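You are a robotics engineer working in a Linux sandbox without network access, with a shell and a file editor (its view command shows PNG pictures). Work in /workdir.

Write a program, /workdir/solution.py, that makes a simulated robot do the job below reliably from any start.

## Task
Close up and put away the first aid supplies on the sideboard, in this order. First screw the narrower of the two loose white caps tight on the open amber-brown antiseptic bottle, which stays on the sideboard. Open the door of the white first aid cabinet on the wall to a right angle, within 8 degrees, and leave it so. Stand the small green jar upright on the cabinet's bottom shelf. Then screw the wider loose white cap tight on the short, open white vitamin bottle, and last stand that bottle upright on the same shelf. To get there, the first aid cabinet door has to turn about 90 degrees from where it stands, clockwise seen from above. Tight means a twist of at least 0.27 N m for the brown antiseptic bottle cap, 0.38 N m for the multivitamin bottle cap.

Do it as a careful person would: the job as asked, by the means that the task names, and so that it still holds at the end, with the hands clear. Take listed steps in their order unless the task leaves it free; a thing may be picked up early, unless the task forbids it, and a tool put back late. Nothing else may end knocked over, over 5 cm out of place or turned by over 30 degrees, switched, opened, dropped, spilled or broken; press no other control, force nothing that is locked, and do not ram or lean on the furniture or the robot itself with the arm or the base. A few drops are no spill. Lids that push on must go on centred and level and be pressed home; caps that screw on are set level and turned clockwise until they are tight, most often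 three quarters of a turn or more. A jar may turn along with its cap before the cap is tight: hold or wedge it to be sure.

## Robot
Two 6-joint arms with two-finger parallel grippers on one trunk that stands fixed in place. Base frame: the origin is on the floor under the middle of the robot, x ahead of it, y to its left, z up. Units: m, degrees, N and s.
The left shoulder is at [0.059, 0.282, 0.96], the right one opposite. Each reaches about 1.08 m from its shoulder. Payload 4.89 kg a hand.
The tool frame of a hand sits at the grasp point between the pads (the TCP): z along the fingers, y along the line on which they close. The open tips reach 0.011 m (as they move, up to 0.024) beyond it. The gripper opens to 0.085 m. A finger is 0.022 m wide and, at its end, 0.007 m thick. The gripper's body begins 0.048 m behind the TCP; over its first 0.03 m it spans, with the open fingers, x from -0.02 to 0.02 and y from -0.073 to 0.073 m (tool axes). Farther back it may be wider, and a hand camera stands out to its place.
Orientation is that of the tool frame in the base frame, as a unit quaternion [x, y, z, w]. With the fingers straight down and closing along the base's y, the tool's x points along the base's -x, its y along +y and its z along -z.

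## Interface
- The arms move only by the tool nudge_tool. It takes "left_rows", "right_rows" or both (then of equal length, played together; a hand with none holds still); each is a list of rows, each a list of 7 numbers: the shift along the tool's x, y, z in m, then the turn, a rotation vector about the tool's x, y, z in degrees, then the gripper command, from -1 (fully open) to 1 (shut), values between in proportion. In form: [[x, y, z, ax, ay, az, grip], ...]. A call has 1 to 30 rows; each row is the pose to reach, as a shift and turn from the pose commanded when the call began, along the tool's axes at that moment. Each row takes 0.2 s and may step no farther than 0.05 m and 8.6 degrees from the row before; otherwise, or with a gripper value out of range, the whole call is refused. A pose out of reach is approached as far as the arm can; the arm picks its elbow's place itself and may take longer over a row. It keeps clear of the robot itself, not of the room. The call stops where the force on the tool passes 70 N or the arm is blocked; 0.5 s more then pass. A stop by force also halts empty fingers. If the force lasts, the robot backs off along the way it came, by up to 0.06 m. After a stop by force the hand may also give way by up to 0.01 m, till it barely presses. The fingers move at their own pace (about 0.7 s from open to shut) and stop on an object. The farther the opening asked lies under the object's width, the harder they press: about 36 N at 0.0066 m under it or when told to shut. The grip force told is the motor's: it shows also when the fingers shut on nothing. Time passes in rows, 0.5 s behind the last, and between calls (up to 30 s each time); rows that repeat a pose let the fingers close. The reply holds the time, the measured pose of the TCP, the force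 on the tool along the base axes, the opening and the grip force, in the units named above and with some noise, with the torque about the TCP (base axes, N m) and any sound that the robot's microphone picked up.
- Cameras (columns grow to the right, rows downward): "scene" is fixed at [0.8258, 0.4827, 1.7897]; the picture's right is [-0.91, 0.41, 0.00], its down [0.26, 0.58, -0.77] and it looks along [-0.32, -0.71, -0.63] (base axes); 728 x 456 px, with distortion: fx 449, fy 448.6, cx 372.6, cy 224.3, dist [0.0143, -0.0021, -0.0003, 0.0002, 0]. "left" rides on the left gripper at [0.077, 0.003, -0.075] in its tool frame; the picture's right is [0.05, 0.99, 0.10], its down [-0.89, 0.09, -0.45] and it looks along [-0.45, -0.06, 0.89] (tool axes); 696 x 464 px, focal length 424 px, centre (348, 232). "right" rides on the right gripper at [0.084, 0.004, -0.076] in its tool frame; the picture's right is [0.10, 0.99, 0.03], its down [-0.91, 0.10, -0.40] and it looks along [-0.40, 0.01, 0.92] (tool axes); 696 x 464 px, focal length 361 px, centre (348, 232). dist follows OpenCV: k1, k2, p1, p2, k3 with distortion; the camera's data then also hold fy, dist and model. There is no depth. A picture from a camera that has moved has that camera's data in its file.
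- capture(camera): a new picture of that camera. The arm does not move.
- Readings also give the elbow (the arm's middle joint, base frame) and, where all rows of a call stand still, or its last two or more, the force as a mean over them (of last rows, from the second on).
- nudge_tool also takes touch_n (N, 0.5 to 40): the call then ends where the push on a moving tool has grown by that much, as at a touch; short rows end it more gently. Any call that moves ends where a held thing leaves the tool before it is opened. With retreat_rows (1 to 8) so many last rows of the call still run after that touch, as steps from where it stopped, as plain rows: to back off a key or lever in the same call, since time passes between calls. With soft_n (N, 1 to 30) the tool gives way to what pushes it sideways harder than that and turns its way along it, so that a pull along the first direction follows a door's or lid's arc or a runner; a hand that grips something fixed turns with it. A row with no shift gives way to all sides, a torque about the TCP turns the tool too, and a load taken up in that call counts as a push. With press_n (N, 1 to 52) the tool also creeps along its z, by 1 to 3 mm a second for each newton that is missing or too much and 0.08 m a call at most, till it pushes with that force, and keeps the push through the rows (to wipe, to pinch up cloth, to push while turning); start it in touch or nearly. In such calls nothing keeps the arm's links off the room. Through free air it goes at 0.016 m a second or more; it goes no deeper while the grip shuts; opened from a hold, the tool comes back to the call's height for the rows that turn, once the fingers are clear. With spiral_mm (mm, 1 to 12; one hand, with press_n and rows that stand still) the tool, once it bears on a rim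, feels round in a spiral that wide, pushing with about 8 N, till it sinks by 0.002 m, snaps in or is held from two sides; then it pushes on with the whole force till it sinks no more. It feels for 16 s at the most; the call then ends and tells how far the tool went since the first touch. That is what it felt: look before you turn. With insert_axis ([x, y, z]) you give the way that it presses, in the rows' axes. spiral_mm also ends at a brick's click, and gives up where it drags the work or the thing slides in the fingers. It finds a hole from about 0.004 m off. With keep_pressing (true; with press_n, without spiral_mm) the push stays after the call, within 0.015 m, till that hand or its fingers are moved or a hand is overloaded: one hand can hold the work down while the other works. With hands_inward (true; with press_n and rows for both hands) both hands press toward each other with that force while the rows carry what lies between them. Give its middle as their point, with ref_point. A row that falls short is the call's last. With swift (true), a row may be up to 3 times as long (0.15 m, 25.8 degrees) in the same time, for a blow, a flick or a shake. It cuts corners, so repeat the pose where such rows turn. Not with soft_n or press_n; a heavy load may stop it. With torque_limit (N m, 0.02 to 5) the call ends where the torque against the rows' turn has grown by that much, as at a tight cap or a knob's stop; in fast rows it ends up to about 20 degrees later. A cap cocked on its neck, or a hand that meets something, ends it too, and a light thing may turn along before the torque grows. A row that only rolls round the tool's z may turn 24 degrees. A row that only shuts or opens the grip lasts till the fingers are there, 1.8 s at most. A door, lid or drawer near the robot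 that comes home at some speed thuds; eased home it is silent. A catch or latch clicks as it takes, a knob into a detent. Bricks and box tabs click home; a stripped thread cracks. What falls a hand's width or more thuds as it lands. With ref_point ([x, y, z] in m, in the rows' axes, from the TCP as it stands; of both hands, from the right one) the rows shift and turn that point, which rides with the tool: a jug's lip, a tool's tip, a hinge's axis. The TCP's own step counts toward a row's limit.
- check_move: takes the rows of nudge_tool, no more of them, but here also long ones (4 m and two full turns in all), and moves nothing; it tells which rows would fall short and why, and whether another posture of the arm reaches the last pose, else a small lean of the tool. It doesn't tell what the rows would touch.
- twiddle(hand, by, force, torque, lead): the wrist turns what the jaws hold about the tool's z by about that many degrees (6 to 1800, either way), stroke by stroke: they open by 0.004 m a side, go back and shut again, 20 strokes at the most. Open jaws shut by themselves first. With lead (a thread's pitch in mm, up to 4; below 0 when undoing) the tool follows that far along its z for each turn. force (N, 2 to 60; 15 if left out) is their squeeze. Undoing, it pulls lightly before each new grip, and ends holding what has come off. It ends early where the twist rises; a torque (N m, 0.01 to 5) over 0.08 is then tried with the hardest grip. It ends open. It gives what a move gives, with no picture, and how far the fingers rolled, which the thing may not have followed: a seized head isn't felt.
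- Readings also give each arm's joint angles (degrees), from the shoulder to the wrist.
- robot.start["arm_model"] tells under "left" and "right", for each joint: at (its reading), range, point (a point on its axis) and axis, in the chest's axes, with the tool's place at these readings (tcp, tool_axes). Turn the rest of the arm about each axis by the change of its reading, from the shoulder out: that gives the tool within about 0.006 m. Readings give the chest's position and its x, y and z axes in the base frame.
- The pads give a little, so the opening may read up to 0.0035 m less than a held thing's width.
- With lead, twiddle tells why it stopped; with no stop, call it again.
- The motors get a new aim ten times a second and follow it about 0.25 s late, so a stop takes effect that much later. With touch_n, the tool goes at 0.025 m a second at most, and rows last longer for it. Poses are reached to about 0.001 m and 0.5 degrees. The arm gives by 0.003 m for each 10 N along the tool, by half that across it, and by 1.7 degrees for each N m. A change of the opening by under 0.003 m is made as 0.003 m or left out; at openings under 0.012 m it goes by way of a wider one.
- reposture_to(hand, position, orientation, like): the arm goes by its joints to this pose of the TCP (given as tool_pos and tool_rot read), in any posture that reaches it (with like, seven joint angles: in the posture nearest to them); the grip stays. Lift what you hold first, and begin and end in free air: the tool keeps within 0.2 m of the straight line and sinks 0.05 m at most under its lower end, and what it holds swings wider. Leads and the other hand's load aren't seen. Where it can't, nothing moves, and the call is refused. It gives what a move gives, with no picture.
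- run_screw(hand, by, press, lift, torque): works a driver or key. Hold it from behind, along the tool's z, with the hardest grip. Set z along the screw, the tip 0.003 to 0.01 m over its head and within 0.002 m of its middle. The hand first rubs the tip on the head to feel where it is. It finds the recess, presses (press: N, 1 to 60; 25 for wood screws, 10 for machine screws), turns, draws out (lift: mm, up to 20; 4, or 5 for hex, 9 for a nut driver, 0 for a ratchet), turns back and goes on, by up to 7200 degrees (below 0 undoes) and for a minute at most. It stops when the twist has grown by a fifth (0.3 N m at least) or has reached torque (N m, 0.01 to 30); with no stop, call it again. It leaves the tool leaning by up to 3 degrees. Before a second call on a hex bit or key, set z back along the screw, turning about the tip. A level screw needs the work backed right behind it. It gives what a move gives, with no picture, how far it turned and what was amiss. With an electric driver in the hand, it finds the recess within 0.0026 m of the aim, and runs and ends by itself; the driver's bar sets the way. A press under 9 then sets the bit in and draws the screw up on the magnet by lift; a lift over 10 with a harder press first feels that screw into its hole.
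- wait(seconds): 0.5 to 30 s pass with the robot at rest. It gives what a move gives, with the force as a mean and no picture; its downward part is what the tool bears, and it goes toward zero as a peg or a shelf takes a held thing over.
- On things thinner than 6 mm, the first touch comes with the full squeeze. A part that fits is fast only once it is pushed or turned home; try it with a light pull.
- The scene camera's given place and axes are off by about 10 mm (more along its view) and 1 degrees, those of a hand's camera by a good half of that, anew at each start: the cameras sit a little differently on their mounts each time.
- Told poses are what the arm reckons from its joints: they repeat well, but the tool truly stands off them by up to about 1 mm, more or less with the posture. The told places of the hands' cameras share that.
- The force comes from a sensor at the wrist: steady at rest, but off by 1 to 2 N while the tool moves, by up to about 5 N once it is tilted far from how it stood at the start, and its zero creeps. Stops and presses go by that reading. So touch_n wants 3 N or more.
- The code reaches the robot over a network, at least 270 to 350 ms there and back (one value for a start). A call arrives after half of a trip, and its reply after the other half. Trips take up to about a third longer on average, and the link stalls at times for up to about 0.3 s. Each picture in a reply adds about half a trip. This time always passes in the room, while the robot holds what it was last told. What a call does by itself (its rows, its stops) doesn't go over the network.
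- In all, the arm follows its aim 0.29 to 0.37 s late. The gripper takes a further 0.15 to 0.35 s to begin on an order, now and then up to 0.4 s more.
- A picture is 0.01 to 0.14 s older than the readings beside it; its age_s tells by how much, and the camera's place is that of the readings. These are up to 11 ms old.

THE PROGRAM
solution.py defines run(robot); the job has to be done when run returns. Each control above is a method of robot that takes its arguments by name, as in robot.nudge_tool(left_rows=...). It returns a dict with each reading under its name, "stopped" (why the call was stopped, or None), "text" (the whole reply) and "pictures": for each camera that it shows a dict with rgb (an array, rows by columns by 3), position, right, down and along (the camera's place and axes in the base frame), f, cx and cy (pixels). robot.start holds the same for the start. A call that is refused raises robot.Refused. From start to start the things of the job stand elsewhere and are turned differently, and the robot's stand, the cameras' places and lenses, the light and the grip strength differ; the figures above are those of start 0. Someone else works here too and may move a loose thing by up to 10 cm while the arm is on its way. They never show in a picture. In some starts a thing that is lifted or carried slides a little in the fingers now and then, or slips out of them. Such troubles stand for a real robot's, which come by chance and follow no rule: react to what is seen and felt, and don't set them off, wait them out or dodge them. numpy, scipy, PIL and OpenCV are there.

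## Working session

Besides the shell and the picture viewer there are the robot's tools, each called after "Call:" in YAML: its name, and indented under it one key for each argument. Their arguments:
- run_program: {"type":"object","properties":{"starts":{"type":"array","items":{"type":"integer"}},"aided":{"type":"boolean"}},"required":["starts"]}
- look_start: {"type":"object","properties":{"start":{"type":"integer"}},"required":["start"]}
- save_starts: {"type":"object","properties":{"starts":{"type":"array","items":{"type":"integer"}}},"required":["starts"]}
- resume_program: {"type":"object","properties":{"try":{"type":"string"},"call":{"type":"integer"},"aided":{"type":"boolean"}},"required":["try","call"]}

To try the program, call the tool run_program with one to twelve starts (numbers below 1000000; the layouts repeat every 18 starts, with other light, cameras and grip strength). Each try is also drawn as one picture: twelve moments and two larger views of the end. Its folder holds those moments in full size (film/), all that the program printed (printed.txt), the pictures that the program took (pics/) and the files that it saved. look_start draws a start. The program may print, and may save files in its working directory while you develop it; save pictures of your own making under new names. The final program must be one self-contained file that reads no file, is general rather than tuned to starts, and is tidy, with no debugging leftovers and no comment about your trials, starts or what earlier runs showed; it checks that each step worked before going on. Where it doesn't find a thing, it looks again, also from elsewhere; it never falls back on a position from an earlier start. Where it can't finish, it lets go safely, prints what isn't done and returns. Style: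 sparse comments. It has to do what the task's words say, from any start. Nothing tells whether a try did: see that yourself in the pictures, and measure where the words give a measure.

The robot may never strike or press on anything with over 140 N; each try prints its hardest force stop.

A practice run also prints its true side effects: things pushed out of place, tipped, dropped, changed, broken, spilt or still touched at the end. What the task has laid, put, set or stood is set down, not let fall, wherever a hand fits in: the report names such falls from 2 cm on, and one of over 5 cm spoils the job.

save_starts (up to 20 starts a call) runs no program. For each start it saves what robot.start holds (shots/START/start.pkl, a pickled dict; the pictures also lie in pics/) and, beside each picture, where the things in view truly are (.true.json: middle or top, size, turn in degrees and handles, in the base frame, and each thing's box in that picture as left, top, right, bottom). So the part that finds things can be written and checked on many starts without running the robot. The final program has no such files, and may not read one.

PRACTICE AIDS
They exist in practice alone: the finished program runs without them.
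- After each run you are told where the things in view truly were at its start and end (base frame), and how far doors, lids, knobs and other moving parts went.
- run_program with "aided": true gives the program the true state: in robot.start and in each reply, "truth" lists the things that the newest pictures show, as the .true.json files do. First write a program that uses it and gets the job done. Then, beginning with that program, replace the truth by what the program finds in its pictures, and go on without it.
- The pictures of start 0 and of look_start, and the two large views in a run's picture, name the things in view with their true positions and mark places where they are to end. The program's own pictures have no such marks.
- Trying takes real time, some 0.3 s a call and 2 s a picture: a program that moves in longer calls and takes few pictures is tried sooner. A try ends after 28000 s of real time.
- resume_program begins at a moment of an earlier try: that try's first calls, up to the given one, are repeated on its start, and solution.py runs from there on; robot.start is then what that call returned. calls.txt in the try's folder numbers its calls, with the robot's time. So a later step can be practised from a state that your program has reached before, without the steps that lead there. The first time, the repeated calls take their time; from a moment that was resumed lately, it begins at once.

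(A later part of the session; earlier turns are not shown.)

```bash
cd /workdir && cat dev/lib.py dev/mock.py dev/e6.py dev/t15.py dev/t14.py dev/t10.py dev/t7.py dev/build.sh; ls /tmp/*.pkl dev/maps | head -60; ls runs | tail -30
```

```text
import sys,pickle,json,time,glob,os
sys.path.insert(0,'/workdir/dev')
from mont import mont
for _f in sorted(glob.glob('/workdir/src/p*.py')): exec(compile(open(_f).read(),_f,'exec'))
np.set_printoptions(precision=4,suppress=True,linewidth=200)
def start(s): return pickle.load(open(f'/workdir/shots/{s}/start.pkl','rb'))
HINGE=np.array([-.147,.429,.322])
def true_frame(s):
    "pose of robot base in room frame"
    T={t['name']:t for t in json.load(open(f'/workdir/shots/{s%18}/pics/000_scene.true.json'))['things']}
    d=T['first aid cabinet door'];v=np.array(d['handles'][0])-d['pivot'];yaw=np.arctan2(v[1],v[0])+94.65*DEG
    W=yaw_pose(yaw,[*d['pivot'][:2],T['green balm jar']['foot_top_z'][0]])@make_pose(place=-HINGE*[1,1,0])
    return np.linalg.inv(W),T
def arms_for(F):
    A=[Arm('left',[.06,.42,.96]),Arm('right',[.06,-.42,.96])]
    for a in A: a.base=F@a.base_on_robot
    return A
NAMES={'brown antiseptic bottle':BROWN,'multivitamin bottle':VITAMIN,'green balm jar':JAR,'brown antiseptic bottle cap':NARROW_CAP,'multivitamin bottle cap':WIDE_CAP}
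def survey_file(s): return f'/workdir/runs/{"012" if s==6 or s>8 else "010"}_start{s}/shots.pkl'
class Stub:
    def __init__(s,st): s.start=st
def load(f,cls=None):
    st,shots=pickle.load(open(f,'rb'))[:2];d=(cls or Driver)(Stub(st));d.move_frame(find_sideboard(d.views));d.truth={}
    for p in shots:
        d.read(p['read']);d.views.append(d.as_view(d.arms[p['cam']=='right'],p));d.truth.update(p['truth'])
    d.shots=shots
    return d
def exact_frame(d):
    T=d.truth;x=T['first aid cabinet door'];v=np.array(x['handles'][0])-x['pivot'];yaw=np.arctan2(v[1],v[0])+(94.65+x['now'])*DEG
    return np.linalg.inv(yaw_pose(yaw,[*x['pivot'][:2],T['brown antiseptic bottle']['foot_top_z'][0]])@make_pose(place=-HINGE*[1,1,0]))
def survey(s,cls=None):
    d=load(survey_file(s),cls);m,R=pickle.load(open(f'/tmp/cal{s}.pkl','rb'));d.mounts=m;d.move_frame(d.room.robot@np.linalg.inv(R));d.views=d.views[2:]
    d.woods=wood_tones(d.views);[d.place(v) for v in d.views]
    d.true={NAMES[n]:apply(R,np.array(t['centre']))*[1,1,0] for n,t in d.truth.items() if n in NAMES}
    return d
def crop(v,pts,size=380,pad=14,gain=1.5,dots=True):
    px=v.project(pts);c=(px.min(0)+px.max(0))/2;h=np.ptp(px,axis=0).max()/2+pad;k=size/2/h
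    M=np.array([[k,0,size/2-k*c[0]],[0,k,size/2-k*c[1]]]);im=cv2.warpAffine(np.clip(v.rgb*gain,0,255).astype(np.uint8),M,(size,size),flags=cv2.INTER_CUBIC)
    if dots:
        for p in px: cv2.circle(im,tuple(np.rint((M[:,:2]@p+M[:,2])*4).astype(int).tolist()),3,(255,0,255),-1,cv2.LINE_AA,2)
    return im
def feet(s): F=pickle.load(open(f'/tmp/feet{s}.pkl','rb'));return {sh:F[sh.name] for sh in NAMES.values()}
def scene(s):
    F,T=true_frame(s);A=arms_for(F);things,f=pickle.load(open(f'/workdir/dev/maps/map{s}.pkl','rb'))
    f=np.unpackbits(f)[:np.prod(FIELD_CELLS)].reshape(FIELD_CELLS).astype(bool);f[:,:58]=0;f[:45,:160,4:]=0
    room=Room(F,HINGE,0.,distance_field(f),{sh:things[sh.name] for sh in NAMES.values()},(((.05,-.115,0),(.13,-.035,.12)),))
    for a,b in (A,A[::-1]): a.rest=resting_joints(a,b,Room(F))
    return A,room
def gs(g): 
    z=g.local[:3,2];return f"{g.arm.name[0]}{g.posture} p{round(np.arcsin(-z[2])/DEG)}{'+' if g.local[1,1]<0 else '-'}"
def ms(m): return 'NONE' if m is None else f"{gs(m.grip)} y{round(m.start[3]/DEG)}>{round(m.goal[3]/DEG)} {m.goal[:2].round(2)} d{np.linalg.norm((m.goal-m.start)[:2]):.2f} n{len(m.path)} z{max(p[2] for p in m.path):.2f}"
from lib import *
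class Mock:
    class Refused(Exception): pass
    def __init__(s,st):
        s.start=st;s.A={a.name:a for a in arms_for(np.eye(4))};s.t=0;s.calls=0;s.trace=[]
        for n,a in s.A.items():
            a.joints=np.delete(st[n+'_joint angles'],2)*DEG;a.aim=a.forward(a.joints);p=st['pictures'][n]
            a.lens=np.linalg.inv(a.aim)@make_pose(np.column_stack([p[k] for k in('right','down','along')]),p['position'])
        s.obj=lambda name,pose:0
    def reply(s,**k):
        o={'stopped':None,'text':'','pictures':{},'clock':s.t,**k}
        for n,a in s.A.items():
            P=a.forward(a.joints);o.update({n+'_tool_pos':P[:3,3],n+'_tool_rot':Rotation.from_matrix(P[:3,:3]).as_quat(),n+'_force':[0,0,0],n+'_torque':[0,0,0],n+'_width':a.width,n+'_finger_force':0,n+'_joint angles':np.insert(a.joints/DEG,2,0)})
        return o
    def go(s,a,P):
        def err(Q): return np.concatenate([P[:3,3]-Q[...,:3,3],.3*Rotation.from_matrix(P[:3,:3]@np.swapaxes(Q[...,:3,:3],-1,-2)).as_rotvec()],-1)
        for _ in range(12):
            e=err(a.forward(a.joints+np.vstack([np.zeros(6),1e-5*np.eye(6)])));J=-(e[1:]-e[0]).T/1e-5
            if np.abs(e[0]).max()<1e-5: break
            a.joints=np.clip(a.joints+np.linalg.solve(J.T@J+1e-5*np.eye(6),J.T@e[0]),JOINT_LOW,JOINT_HIGH)
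        return np.abs(e[0]).max()<.002
    def nudge_tool(s,left_rows=None,right_rows=None,**kw):
        s.calls+=1;s.t+=.9;k={}
        for n,rows in(('left',left_rows),('right',right_rows)):
            if rows is None: continue
            a=s.A[n];P0=a.aim;prev=np.eye(4);assert 1<=len(rows)<=30
            for r in np.array(rows):
                T=small_pose(np.r_[r[:3],r[3:6]*DEG]);d=np.linalg.inv(prev)@T;prev=T;rv=Rotation.from_matrix(d[:3,:3]).as_rotvec()/DEG
                roll=np.abs(rv[:2]).max()<1e-3
                if np.linalg.norm(d[:3,3])>.05 or np.linalg.norm(rv)>(24 if roll else 8.6): raise s.Refused(f'row too long {d[:3,3]} {rv}')
                a.aim=P0@T;s.t+=.2
                if not s.go(a,a.aim): k['x out of reach']=1
                s.trace.append((n,a.joints.copy(),a.width))
            a.width=max((1-r[6])/2*OPEN,s.obj(n,a.aim))
        return s.reply(**k)
    def reposture_to(s,hand,position,orientation,like):
        a=s.A[hand];a.joints=np.delete(like,2)*DEG;a.aim=a.forward(a.joints);s.t+=2;s.calls+=1;return s.reply()
    def wait(s,seconds): s.t+=seconds;return s.reply()
    def capture(s,camera):
        a=s.A[camera];C=a.forward(a.joints)@a.lens;p=dict(s.start['pictures'][camera]);p.update(position=C[:3,3],right=C[:3,0],down=C[:3,1],along=C[:3,2])
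        return {'pictures':{camera:p}}

import pickle,time
np.set_printoptions(precision=3,suppress=True,linewidth=200)
TABLE_MIDDLE=(-0.2,0.3,0)
TOUR={"left":[((-.42,.75,.42),(-.2,.62,0),(-1,0,0)),((-.35,.55,.4),(-.17,.36,0),(-1,1,0)),((-.55,.3,.42),(-.17,.27,0),(-1,0,0)),((-.37,.33,.4),(-.13,.33,0),(-1,-.5,0)),((-.72,.45,.5),(-.15,.2,.53),-LEFT)],
      "right":[((-.72,.0,.5),(-.15,.2,.53),-LEFT),((-.33,-.1,.38),(-.17,.2,0),(-.4,-1,0)),((-.36,.15,.42),(-.2,.2,0),(-1,0,0)),((-.58,.15,.33),(-.13,.28,0.03),(-1,0,0)),((-.38,.48,.42),(-.2,.48,0),(-1,.7,0))]}
class Tap:
    "records pictures, truth"
    def __init__(s,r): s.r=r;s.start=r.start;s.Refused=r.Refused;s.truth={};s.shots=[];s.last=r.start;s.note(r.start)
    def note(s,o):
        t=o.get('truth') or []
        for x in (t['things'] if isinstance(t,dict) else t): s.truth[x['name']]=x
        if 'left_tool_pos' in o: s.last=o
        return o
    def __getattr__(s,k):
        f=getattr(s.r,k);return lambda **a:s.note(f(**a))
    def capture(s,camera):
        o=s.note(s.r.capture(camera=camera));p=dict(o['pictures'][camera]);p.update(cam=camera,read={k:v for k,v in s.last.items() if k not in('pictures','text','truth','arm_model')},truth=dict(s.truth));s.shots.append(p);return o
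    def save(s):
        pickle.dump((dict(s.start),s.shots),open('shots.pkl','wb'))
def run(robot):
    robot=Tap(robot);d=Driver(robot)
    try:
        d.move_frame(find_sideboard(d.views))
        for arm in d.arms: arm.rest=resting_joints(arm,d.other(arm),d.room)
        for arm in d.arms:
            d.park(d.other(arm))
            for eye,target,top in TOUR[arm.name]:
                t=time.process_time();v=d.look(arm,eye,target,top)
    finally: robot.save()
from lib import *
for s in map(int,sys.argv[1:]):
    A,room=scene(s);print('==',s)
    def cap(th,room):
        t=time.time();r=Planner(A,room).capping(th);print('  cap',r and (ms(r[0]),ms(r[1]),round(r[2]/DEG)),round(time.time()-t),flush=True)
    def sh(shape,room):
        t=time.time();m=Planner(A,room).shelving(shape);print('  shelf',ms(m),round(time.time()-t),flush=True);return room.with_thing(shape,m.goal[:3] if m else HINGE+(.06,-.17,.01))
    cap(BROWN_THREAD,room);room=room.without(NARROW_CAP)
    while room.door<90*DEG:
        t=time.time();r=Planner(A,room).opening(90*DEG)
        print('  door',r and (r[0].arm.name,r[0].posture,r[0].pushes,r[0].roll,(r[1][[0,-1]]/DEG).round().tolist()),round(time.time()-t),flush=True)
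        room=replace(room,door=r[1][-1,0] if r else 90*DEG)
    room=sh(JAR,room);cap(VITAMIN_THREAD,room);sh(VITAMIN,room.without(WIDE_CAP))
from lib import *
ims=[]
for s in range(18):
    d=survey(s);t=time.time();F={k:(v if v is not None else d.true[k]) for k,v in feet(s).items()}
    f=map_clutter(d.views,F);t=time.time()-t;top=(f*np.arange(1,77)).max(2)*CELL;pickle.dump(({k.name:v for k,v in F.items()},np.packbits(f)),open(f"maps/map{s}.pkl","wb"))
    im=cv2.applyColorMap((top/.25*255).astype(np.uint8),cv2.COLORMAP_TURBO)[...,::-1].copy();im[~f[:,:,8]]//=2;im[top==0]=20;im=cv2.resize(im,None,fx=2,fy=2,interpolation=0)
    P=lambda p:tuple(np.rint(((p-FIELD_CORNER)/CELL*2+.5)[1::-1]).astype(int).tolist())
    cv2.rectangle(im,P(np.array([-TABLE_DEPTH,0,0])),P(np.array([0,1.4,0])),(90,90,90));cv2.rectangle(im,P(HINGE),P(np.array([0,.071,0])),(90,90,160))
    for sh,p in F.items(): cv2.circle(im,P(p),round(sh.radius/CELL*2),{'white':(255,255,255),'amber':(255,140,0),'green':(0,255,0)}[sh.colour])
    for p in d.shots:
        for n,x in p['truth'].items():
            if n in('tumbler','water bottle','medicine bottle'): cv2.circle(im,P(apply(d.room.robot,np.array(x['centre']))),round(x['size'][0]/CELL),(255,0,255))
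    ims.append(np.ascontiguousarray(im[::-1,::-1][:220]))
print(t);mont(ims,'../view/a.png',4,None,.7)
from lib import *
for s in range(18):
    d=load(survey_file(s));t=time.time();m,pts=calibrate(d.views[2:]);t1=time.time()-t
    d.mounts=m;[d.place(v) for v in d.views];t=time.time()
    d.move_frame(refine_sideboard(d.views[2:],pts));E=d.room.robot@np.linalg.inv(exact_frame(d))
    print(s,round(t1,1),round(time.time()-t,1),len(pts),(apply(E,np.array([0,.3,0]))-[0,.3,0])*1e3,round(E[1,0]/DEG,2),m['left'][:3,3]*1e3,m['right'][:3,3]*1e3,flush=True)
    pickle.dump((m,d.room.robot),open(f'/tmp/cal{s}.pkl','wb'))
from mock import *
import lib,io,contextlib
G=lib.__dict__;exec(open('/workdir/dev/e6.py').read(),G);os.chdir('/tmp')
for s in map(int,sys.argv[1:]):
    m=Mock(start(s));t=time.time();b=io.StringIO()
    try:
        with contextlib.redirect_stdout(b): G['run'](m)
    except Exception as e: print('EXC',repr(e))
    print(s,round(time.time()-t,1),round(m.t),m.calls)
    if len(sys.argv)<5: print(b.getvalue())
#!/bin/bash
# usage: dev/build.sh [extra dev files appended]
cd /workdir && cat src/p*.py "$@" > solution.py && python3 -m py_compile solution.py && wc -l solution.py
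/tmp/cal0.pkl
/tmp/cal1.pkl
/tmp/cal10.pkl
/tmp/cal11.pkl
/tmp/cal12.pkl
/tmp/cal13.pkl
/tmp/cal14.pkl
/tmp/cal15.pkl
/tmp/cal16.pkl
/tmp/cal17.pkl
/tmp/cal2.pkl
/tmp/cal3.pkl
/tmp/cal4.pkl
/tmp/cal5.pkl
/tmp/cal6.pkl
/tmp/cal7.pkl
/tmp/cal8.pkl
/tmp/cal9.pkl
/tmp/feet0.pkl
/tmp/feet1.pkl
/tmp/feet10.pkl
/tmp/feet11.pkl
/tmp/feet12.pkl
/tmp/feet13.pkl
/tmp/feet14.pkl
/tmp/feet15.pkl
/tmp/feet16.pkl
/tmp/feet17.pkl
/tmp/feet2.pkl
/tmp/feet3.pkl
/tmp/feet4.pkl
/tmp/feet5.pkl
/tmp/feet6.pkl
/tmp/feet7.pkl
/tmp/feet8.pkl
/tmp/feet9.pkl
/tmp/map0.pkl
/tmp/map1.pkl
/tmp/map10.pkl
/tmp/map11.pkl
/tmp/map12.pkl
/tmp/map13.pkl
/tmp/map14.pkl
/tmp/map15.pkl
/tmp/map16.pkl
/tmp/map17.pkl
/tmp/map2.pkl
/tmp/map3.pkl
/tmp/map4.pkl
/tmp/map5.pkl
/tmp/map6.pkl
/tmp/map7.pkl
/tmp/map8.pkl
/tmp/map9.pkl
/tmp/shots.pkl

dev/maps:
map0.pkl
map1.pkl
map10.pkl
002_start3
003_start8
005_start3
006_start3
007_start3
008_start16
009_start0
009_start3
009_start6
010_start0
010_start1
010_start2
010_start3
010_start4
010_start5
010_start6
010_start7
010_start8
011_start6
012_start10
012_start11
012_start12
012_start13
012_start14
012_start15
012_start16
012_start17
012_start6
012_start9
```

View /workdir/start0/pics/000_scene.png

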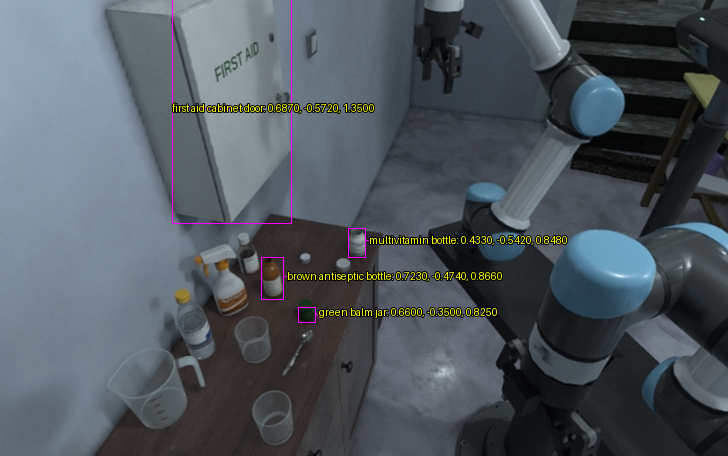

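```bash
cd /workdir/dev && cat e7.py e4.py; (OMP_NUM_THREADS=1 timeout 560 python3 t15.py 1 2 4 5 7 8 9 > /tmp/a.txt 2>&1 &  OMP_NUM_THREADS=1 timeout 560 python3 t15.py 10 11 12 13 14 15 17 > /tmp/b.txt 2>&1; wait); cat /tmp/a.txt /tmp/b.txt
```

```text
import pickle
def run(robot):
    d=Driver(robot);out=[]
    for n in range(400):
        arm=d.arms[n%2]
        while True:
            q=RANDOM.uniform(JOINT_LOW+JOINT_RESERVE,JOINT_HIGH-JOINT_RESERVE)
            if n%4<2: q[4]=RANDOM.uniform(130,166)*DEG
            Q=np.linspace(arm.joints,q,31)[1:]
            if (posture_measures(Q)>1).all() and arm.forward(Q)[:,2,3].min()>.75: break
        st=np.linalg.inv(arm.aim)@arm.forward(Q)
        rows=np.column_stack([st[:,:3,3],unwound(Rotation.from_matrix(st[:,:3,:3]).as_rotvec(degrees=True)),np.full(30,-1.)])
        try: o=robot.check_move(**{arm.name+'_rows':rows.tolist()})
        except robot.Refused as e: continue
        out.append((arm.name,Q,o['text']))
    pickle.dump(out,open('g.pkl','wb'))
def run(robot):
    b=Bot(robot);O,C=b.cab();W=lambda *v:O+C@np.array(v,float);V=lambda *v:C@np.array(v,float)
    M={h:mount(robot,h) for h in SG};Z=np.array([0,0,1.])
    def tr():
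        for n in('multivitamin bottle','multivitamin bottle cap'):
            t=b.truth[n];print('   ',n,t['centre'],t['yaw'],t['tilt'],[ (k,v) for k,v in t.items() if k not in('name','centre','yaw','tilt','size')])
    try:
        D=frame([0,0,-1],[-1,0,0])
        b.move('right',[.5,-.2,1.2],D)
        b.move('left',[.45,.35,1.2],D)
        v=np.array(b.truth['multivitamin bottle']['centre']);z0=v[2]-.048;v[2]=z0+.045
        RH=frame([1,-.3,-.1],Z)
        b.repost('left',ik('left',v-RH[:,2]*.12+Z*.15,RH,-1));b.st('left')
        b.move('left',v-RH[:,2]*.1,RH);b.setgrip('left',-1,1);b.shot('left')
        o=b.move('left',v-RH[:,2]*.005,RH,step=.02);b.st('left');b.shot('left');b.setgrip('left',1,1);b.st('left');b.shot('left')
        b.move('left',b.pose('left')[0]+Z*.003);b.move('left',b.pose('left')[0]+[0,.04,0],step=.01);o=b.move('left',b.pose('left')[0]-Z*.006,touch_n=3,step=.001);b.st('left');print(extra(o))
        c=np.array([.672,0,z0+.025]);h='right';R=Rz(30)@D
        b.move(h,c+Z*.17,R);b.shot(h);tr();c[:2]=b.truth['multivitamin bottle cap']['centre'][:2]
        R=Rz(-50)@D
        b.move(h,c+Z*.17,R,grip=-.5);o=b.move(h,c+Z*.04,R);print(extra(o));b.setgrip(h,-.5,1);b.shot(h);o=b.move(h,c,R,touch_n=5);print(extra(o));b.st(h)
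        b.setgrip(h,.1,1);b.st(h);b.shot(h)
        b.move(h,c+Z*.12,R);b.st(h);b.shot(h);tr()
        v=np.array(b.truth['multivitamin bottle']['centre']);v[2]=z0+.096+.025+.008
        R=Rz(150)@D
        o=b.path(h,[(v+Z*.1,Rz(-50)@D),(v+Z*.1,Rz(50)@D),(v+Z*.1,R),(v,R)]);print(extra(o));b.setgrip(h,.1,1);b.st(h);b.shot(h);b.shot('left');tr()
        o=b.move(h,v-Z*.03,R,touch_n=4,step=.002);print(extra(o));b.st(h);b.shot('left');tr()
        o=b.upd(robot.nudge_tool(right_rows=[[0,0,0,0,0,0,.1]]*5,press_n=8));print(extra(o));b.st(h)
        for i in range(8):
            o=b.upd(robot.twiddle(hand=h,by=60,force=20,torque=.6,lead=3));print(extra(o));b.st(h);b.st('left');b.shot('left');tr()
    finally: b.save()
== 1
  cap ('l(-1, 1) p3+ y10>-10 [-0.36  0.07] d0.23 n3 z0.00', 'r(1, 1) p80- y80>100 [-0.36  0.07] d0.18 n3 z0.14', 130) 6
  door ('left', (1, 1), False, 1, [[0.0, 0.0], [90.0, 56.0]]) 1
  shelf NONE 0
  cap ('l(-1, 1) p8+ y-30>-30 [-0.36  0.31] d0.03 n2 z0.00', 'r(1, 1) p90- y20>30 [-0.36  0.31] d0.12 n4 z0.11', 120) 5
  shelf r(1, 1) p28- y0>0 [-0.09  0.17] d0.33 n3 z0.34 0
== 2
  cap ('l(1, 1) p22- y20>-20 [-0.26  0.28] d0.13 n2 z0.00', 'r(1, 1) p80- y70>70 [-0.26  0.28] d0.10 n4 z0.14', 130) 6
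  door ('left', (1, 1), False, 1, [[0.0, -28.0], [90.0, 42.0]]) 1
  shelf r(1, 1) p21+ y0>-15 [-0.09  0.24] d0.28 n5 z0.34 1
  cap ('l(-1, 1) p8+ y-40>-40 [-0.36  0.09] d0.00 n2 z0.00', 'r(1, 1) p80+ y-130>-150 [-0.36  0.09] d0.12 n5 z0.11', 130) 6
  shelf r(1, 1) p28- y-20>0 [-0.09  0.16] d0.28 n3 z0.34 0
== 4
  cap ('l(1, 1) p28- y0>-30 [-0.21  0.25] d0.06 n2 z0.00', 'r(1, 1) p80- y20>20 [-0.21  0.25] d0.11 n5 z0.14', 100) 5
  door ('right', (1, 1), False, 1, [[0.0, 0.0], [19.0, 0.0]]) 4
  door ('left', (1, 1), False, 1, [[19.0, 0.0], [90.0, 42.0]]) 0
  shelf r(-1, 1) p21+ y-10>8 [-0.09  0.22] d0.22 n4 z0.34 1
  cap ('l(-1, 1) p15+ y-30>-30 [-0.38  0.07] d0.03 n2 z0.00', 'r(1, 1) p90- y0>20 [-0.38  0.07] d0.11 n4 z0.11', 100) 6
  shelf NONE 0
== 5
  cap ('r(1, 1) p28- y60>70 [-0.33  0.04] d0.27 n2 z0.00', 'l(1, 1) p80- y0>-30 [-0.33  0.04] d0.21 n3 z0.14', 120) 6
  door ('left', (1, 1), False, -1, [[0.0, 0.0], [90.0, 63.0]]) 1
  shelf r(-1, 1) p21+ y0>7 [-0.09  0.23] d0.22 n4 z0.34 1
  cap ('l(-1, 1) p8+ y-50>-50 [-0.38  0.22] d0.04 n2 z0.00', 'r(1, 1) p90- y0>10 [-0.38  0.22] d0.12 n6 z0.11', 120) 6
  shelf r(1, 1) p28- y-10>-8 [-0.09  0.15] d0.29 n4 z0.34 1
== 7
  cap None 1
  door ('right', (1, 1), False, 1, [[0.0, 0.0], [38.0, 28.0]]) 7
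  door ('left', (1, 1), False, 1, [[38.0, 14.0], [90.0, 42.0]]) 1
  shelf NONE 3
  cap None 1
  shelf NONE 2
== 8
  cap ('l(1, 1) p28- y-20>-30 [-0.28  0.25] d0.20 n3 z0.00', 'r(1, 1) p80- y20>20 [-0.28  0.25] d0.15 n3 z0.14', 100) 6
  door ('left', (1, 1), False, 1, [[0.0, -7.0], [90.0, 56.0]]) 1
  shelf r(1, 1) p21+ y0>-15 [-0.09  0.24] d0.23 n3 z0.34 0
  cap ('l(-1, 1) p8+ y-50>-60 [-0.38  0.13] d0.05 n2 z0.00', 'r(1, 1) p90- y-30>0 [-0.38  0.13] d0.09 n4 z0.11', 120) 6
  shelf r(1, 1) p28- y-20>0 [-0.09  0.16] d0.31 n3 z0.34 0
== 9
  cap ('l(-1, 1) p10+ y-20>-10 [-0.28  0.31] d0.10 n2 z0.00', 'r(1, 1) p90- y60>50 [-0.28  0.31] d0.14 n3 z0.14', 120) 8
  door ('left', (1, 1), False, 1, [[0.0, -7.0], [90.0, 49.0]]) 1
  shelf r(-1, 1) p21+ y0>0 [-0.09  0.26] d0.28 n5 z0.34 2
  cap ('l(-1, 1) p8+ y-10>-40 [-0.36  0.34] d0.29 n5 z0.04', 'r(1, 1) p90- y20>20 [-0.36  0.34] d0.14 n4 z0.11', 120) 9
  shelf r(1, 1) p28- y-30>0 [-0.09  0.17] d0.13 n3 z0.34 1
== 10
  cap None 1
  door ('left', (1, 1), False, -1, [[0.0, 0.0], [57.0, 42.0]]) 5
  door ('right', (1, 1), np.True_, 1, [[57.0, -56.0], [90.0, -42.0]]) 1
  shelf NONE 0
  cap ('r(-1, 1) p8+ y-10>-20 [-0.38  0.07] d0.18 n7 z0.05', 'l(-1, 1) p70+ y40>10 [-0.38  0.07] d0.12 n4 z0.11', 50) 10
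  shelf NONE 0
== 11
  cap ('l(1, 1) p35- y-20>-20 [-0.33  0.28] d0.20 n3 z0.00', 'r(1, 1) p80+ y-30>-150 [-0.33  0.28] d0.21 n4 z0.14', 100) 6
  door ('left', (1, 1), False, 1, [[0.0, 0.0], [90.0, 49.0]]) 1
  shelf r(-1, 1) p21+ y0>7 [-0.09  0.26] d0.22 n4 z0.34 1
  cap ('l(-1, 1) p8+ y-40>-40 [-0.28  0.25] d0.04 n2 z0.00', 'r(1, 1) p90- y50>20 [-0.28  0.25] d0.10 n3 z0.11', 120) 6
  shelf r(-1, 1) p8+ y-10>0 [-0.09  0.17] d0.17 n3 z0.34 1
== 12
  cap ('r(1, 1) p28- y60>30 [-0.36  0.31] d0.23 n4 z0.00', 'l(1, 1) p70+ y-60>-90 [-0.36  0.31] d0.24 n4 z0.14', 130) 7
  door ('left', (1, 1), False, 1, [[0.0, -7.0], [90.0, 49.0]]) 1
  shelf r(-1, 1) p21+ y80>8 [-0.09  0.26] d0.23 n3 z0.34 1
  cap ('l(-1, 1) p8+ y-10>-20 [-0.33  0.31] d0.10 n2 z0.00', 'r(1, 1) p90- y20>40 [-0.33  0.31] d0.15 n3 z0.11', 120) 6
  shelf r(-1, 1) p8+ y10>0 [-0.09  0.17] d0.36 n3 z0.34 1
== 13
  cap ('l(1, 1) p28- y20>-10 [-0.36  0.37] d0.18 n7 z0.08', 'r(1, 1) p80- y10>40 [-0.36  0.37] d0.28 n4 z0.14', 100) 7
  door ('left', (1, 1), False, -1, [[0.0, -14.0], [90.0, 42.0]]) 1
  shelf r(-1, 1) p21+ y0>7 [-0.09  0.22] d0.23 n5 z0.34 1
  cap ('l(-1, 1) p8+ y-40>-40 [-0.35  0.23] d0.00 n2 z0.00', 'r(1, 1) p90- y0>20 [-0.35  0.23] d0.10 n4 z0.11', 120) 5
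  shelf NONE 0
== 14
  cap ('l(1, 1) p28- y10>-60 [-0.36  0.4 ] d0.21 n5 z0.08', 'r(1, 1) p80- y60>180 [-0.36  0.4 ] d0.31 n3 z0.14', 130) 8
  door ('left', (1, 1), False, -1, [[0.0, -14.0], [90.0, 42.0]]) 1
  shelf r(-1, 1) p21+ y10>0 [-0.09  0.26] d0.23 n3 z0.34 1
  cap ('l(-1, 1) p8+ y-50>-50 [-0.38  0.28] d0.08 n2 z0.00', 'r(1, 1) p90- y-10>10 [-0.38  0.28] d0.14 n4 z0.11', 120) 6
  shelf r(-1, 1) p15+ y-10>0 [-0.09  0.17] d0.24 n3 z0.34 1
== 15
  cap ('l(1, 1) p22- y0>-30 [-0.31  0.28] d0.22 n3 z0.00', 'r(1, 1) p80- y20>20 [-0.31  0.28] d0.13 n4 z0.14', 100) 6
  door ('left', (1, 1), False, 1, [[0.0, -14.0], [90.0, 49.0]]) 1
  shelf r(1, 1) p21+ y0>-15 [-0.09  0.24] d0.26 n4 z0.34 1
  cap ('l(-1, 1) p15+ y-20>10 [-0.33  0.34] d0.25 n8 z0.03', 'r(1, 1) p80- y170>180 [-0.33  0.34] d0.16 n4 z0.11', 50) 8
  shelf r(1, 1) p28- y-20>0 [-0.09  0.16] d0.26 n3 z0.34 0
== 17
  cap ('r(-1, 1) p3+ y10>10 [-0.36  0.1 ] d0.29 n2 z0.00', 'l(1, 1) p70- y10>20 [-0.36  0.1 ] d0.18 n5 z0.14', 130) 5
  door ('left', (1, 1), False, -1, [[0.0, -21.0], [90.0, 42.0]]) 1
  shelf NONE 0
  cap ('l(-1, 1) p8+ y-50>-60 [-0.32  0.31] d0.00 n2 z0.00', 'r(1, 1) p90- y160>180 [-0.32  0.31] d0.14 n3 z0.11', 120) 6
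  shelf r(-1, 1) p8+ y0>0 [-0.09  0.17] d0.27 n3 z0.34 1
```

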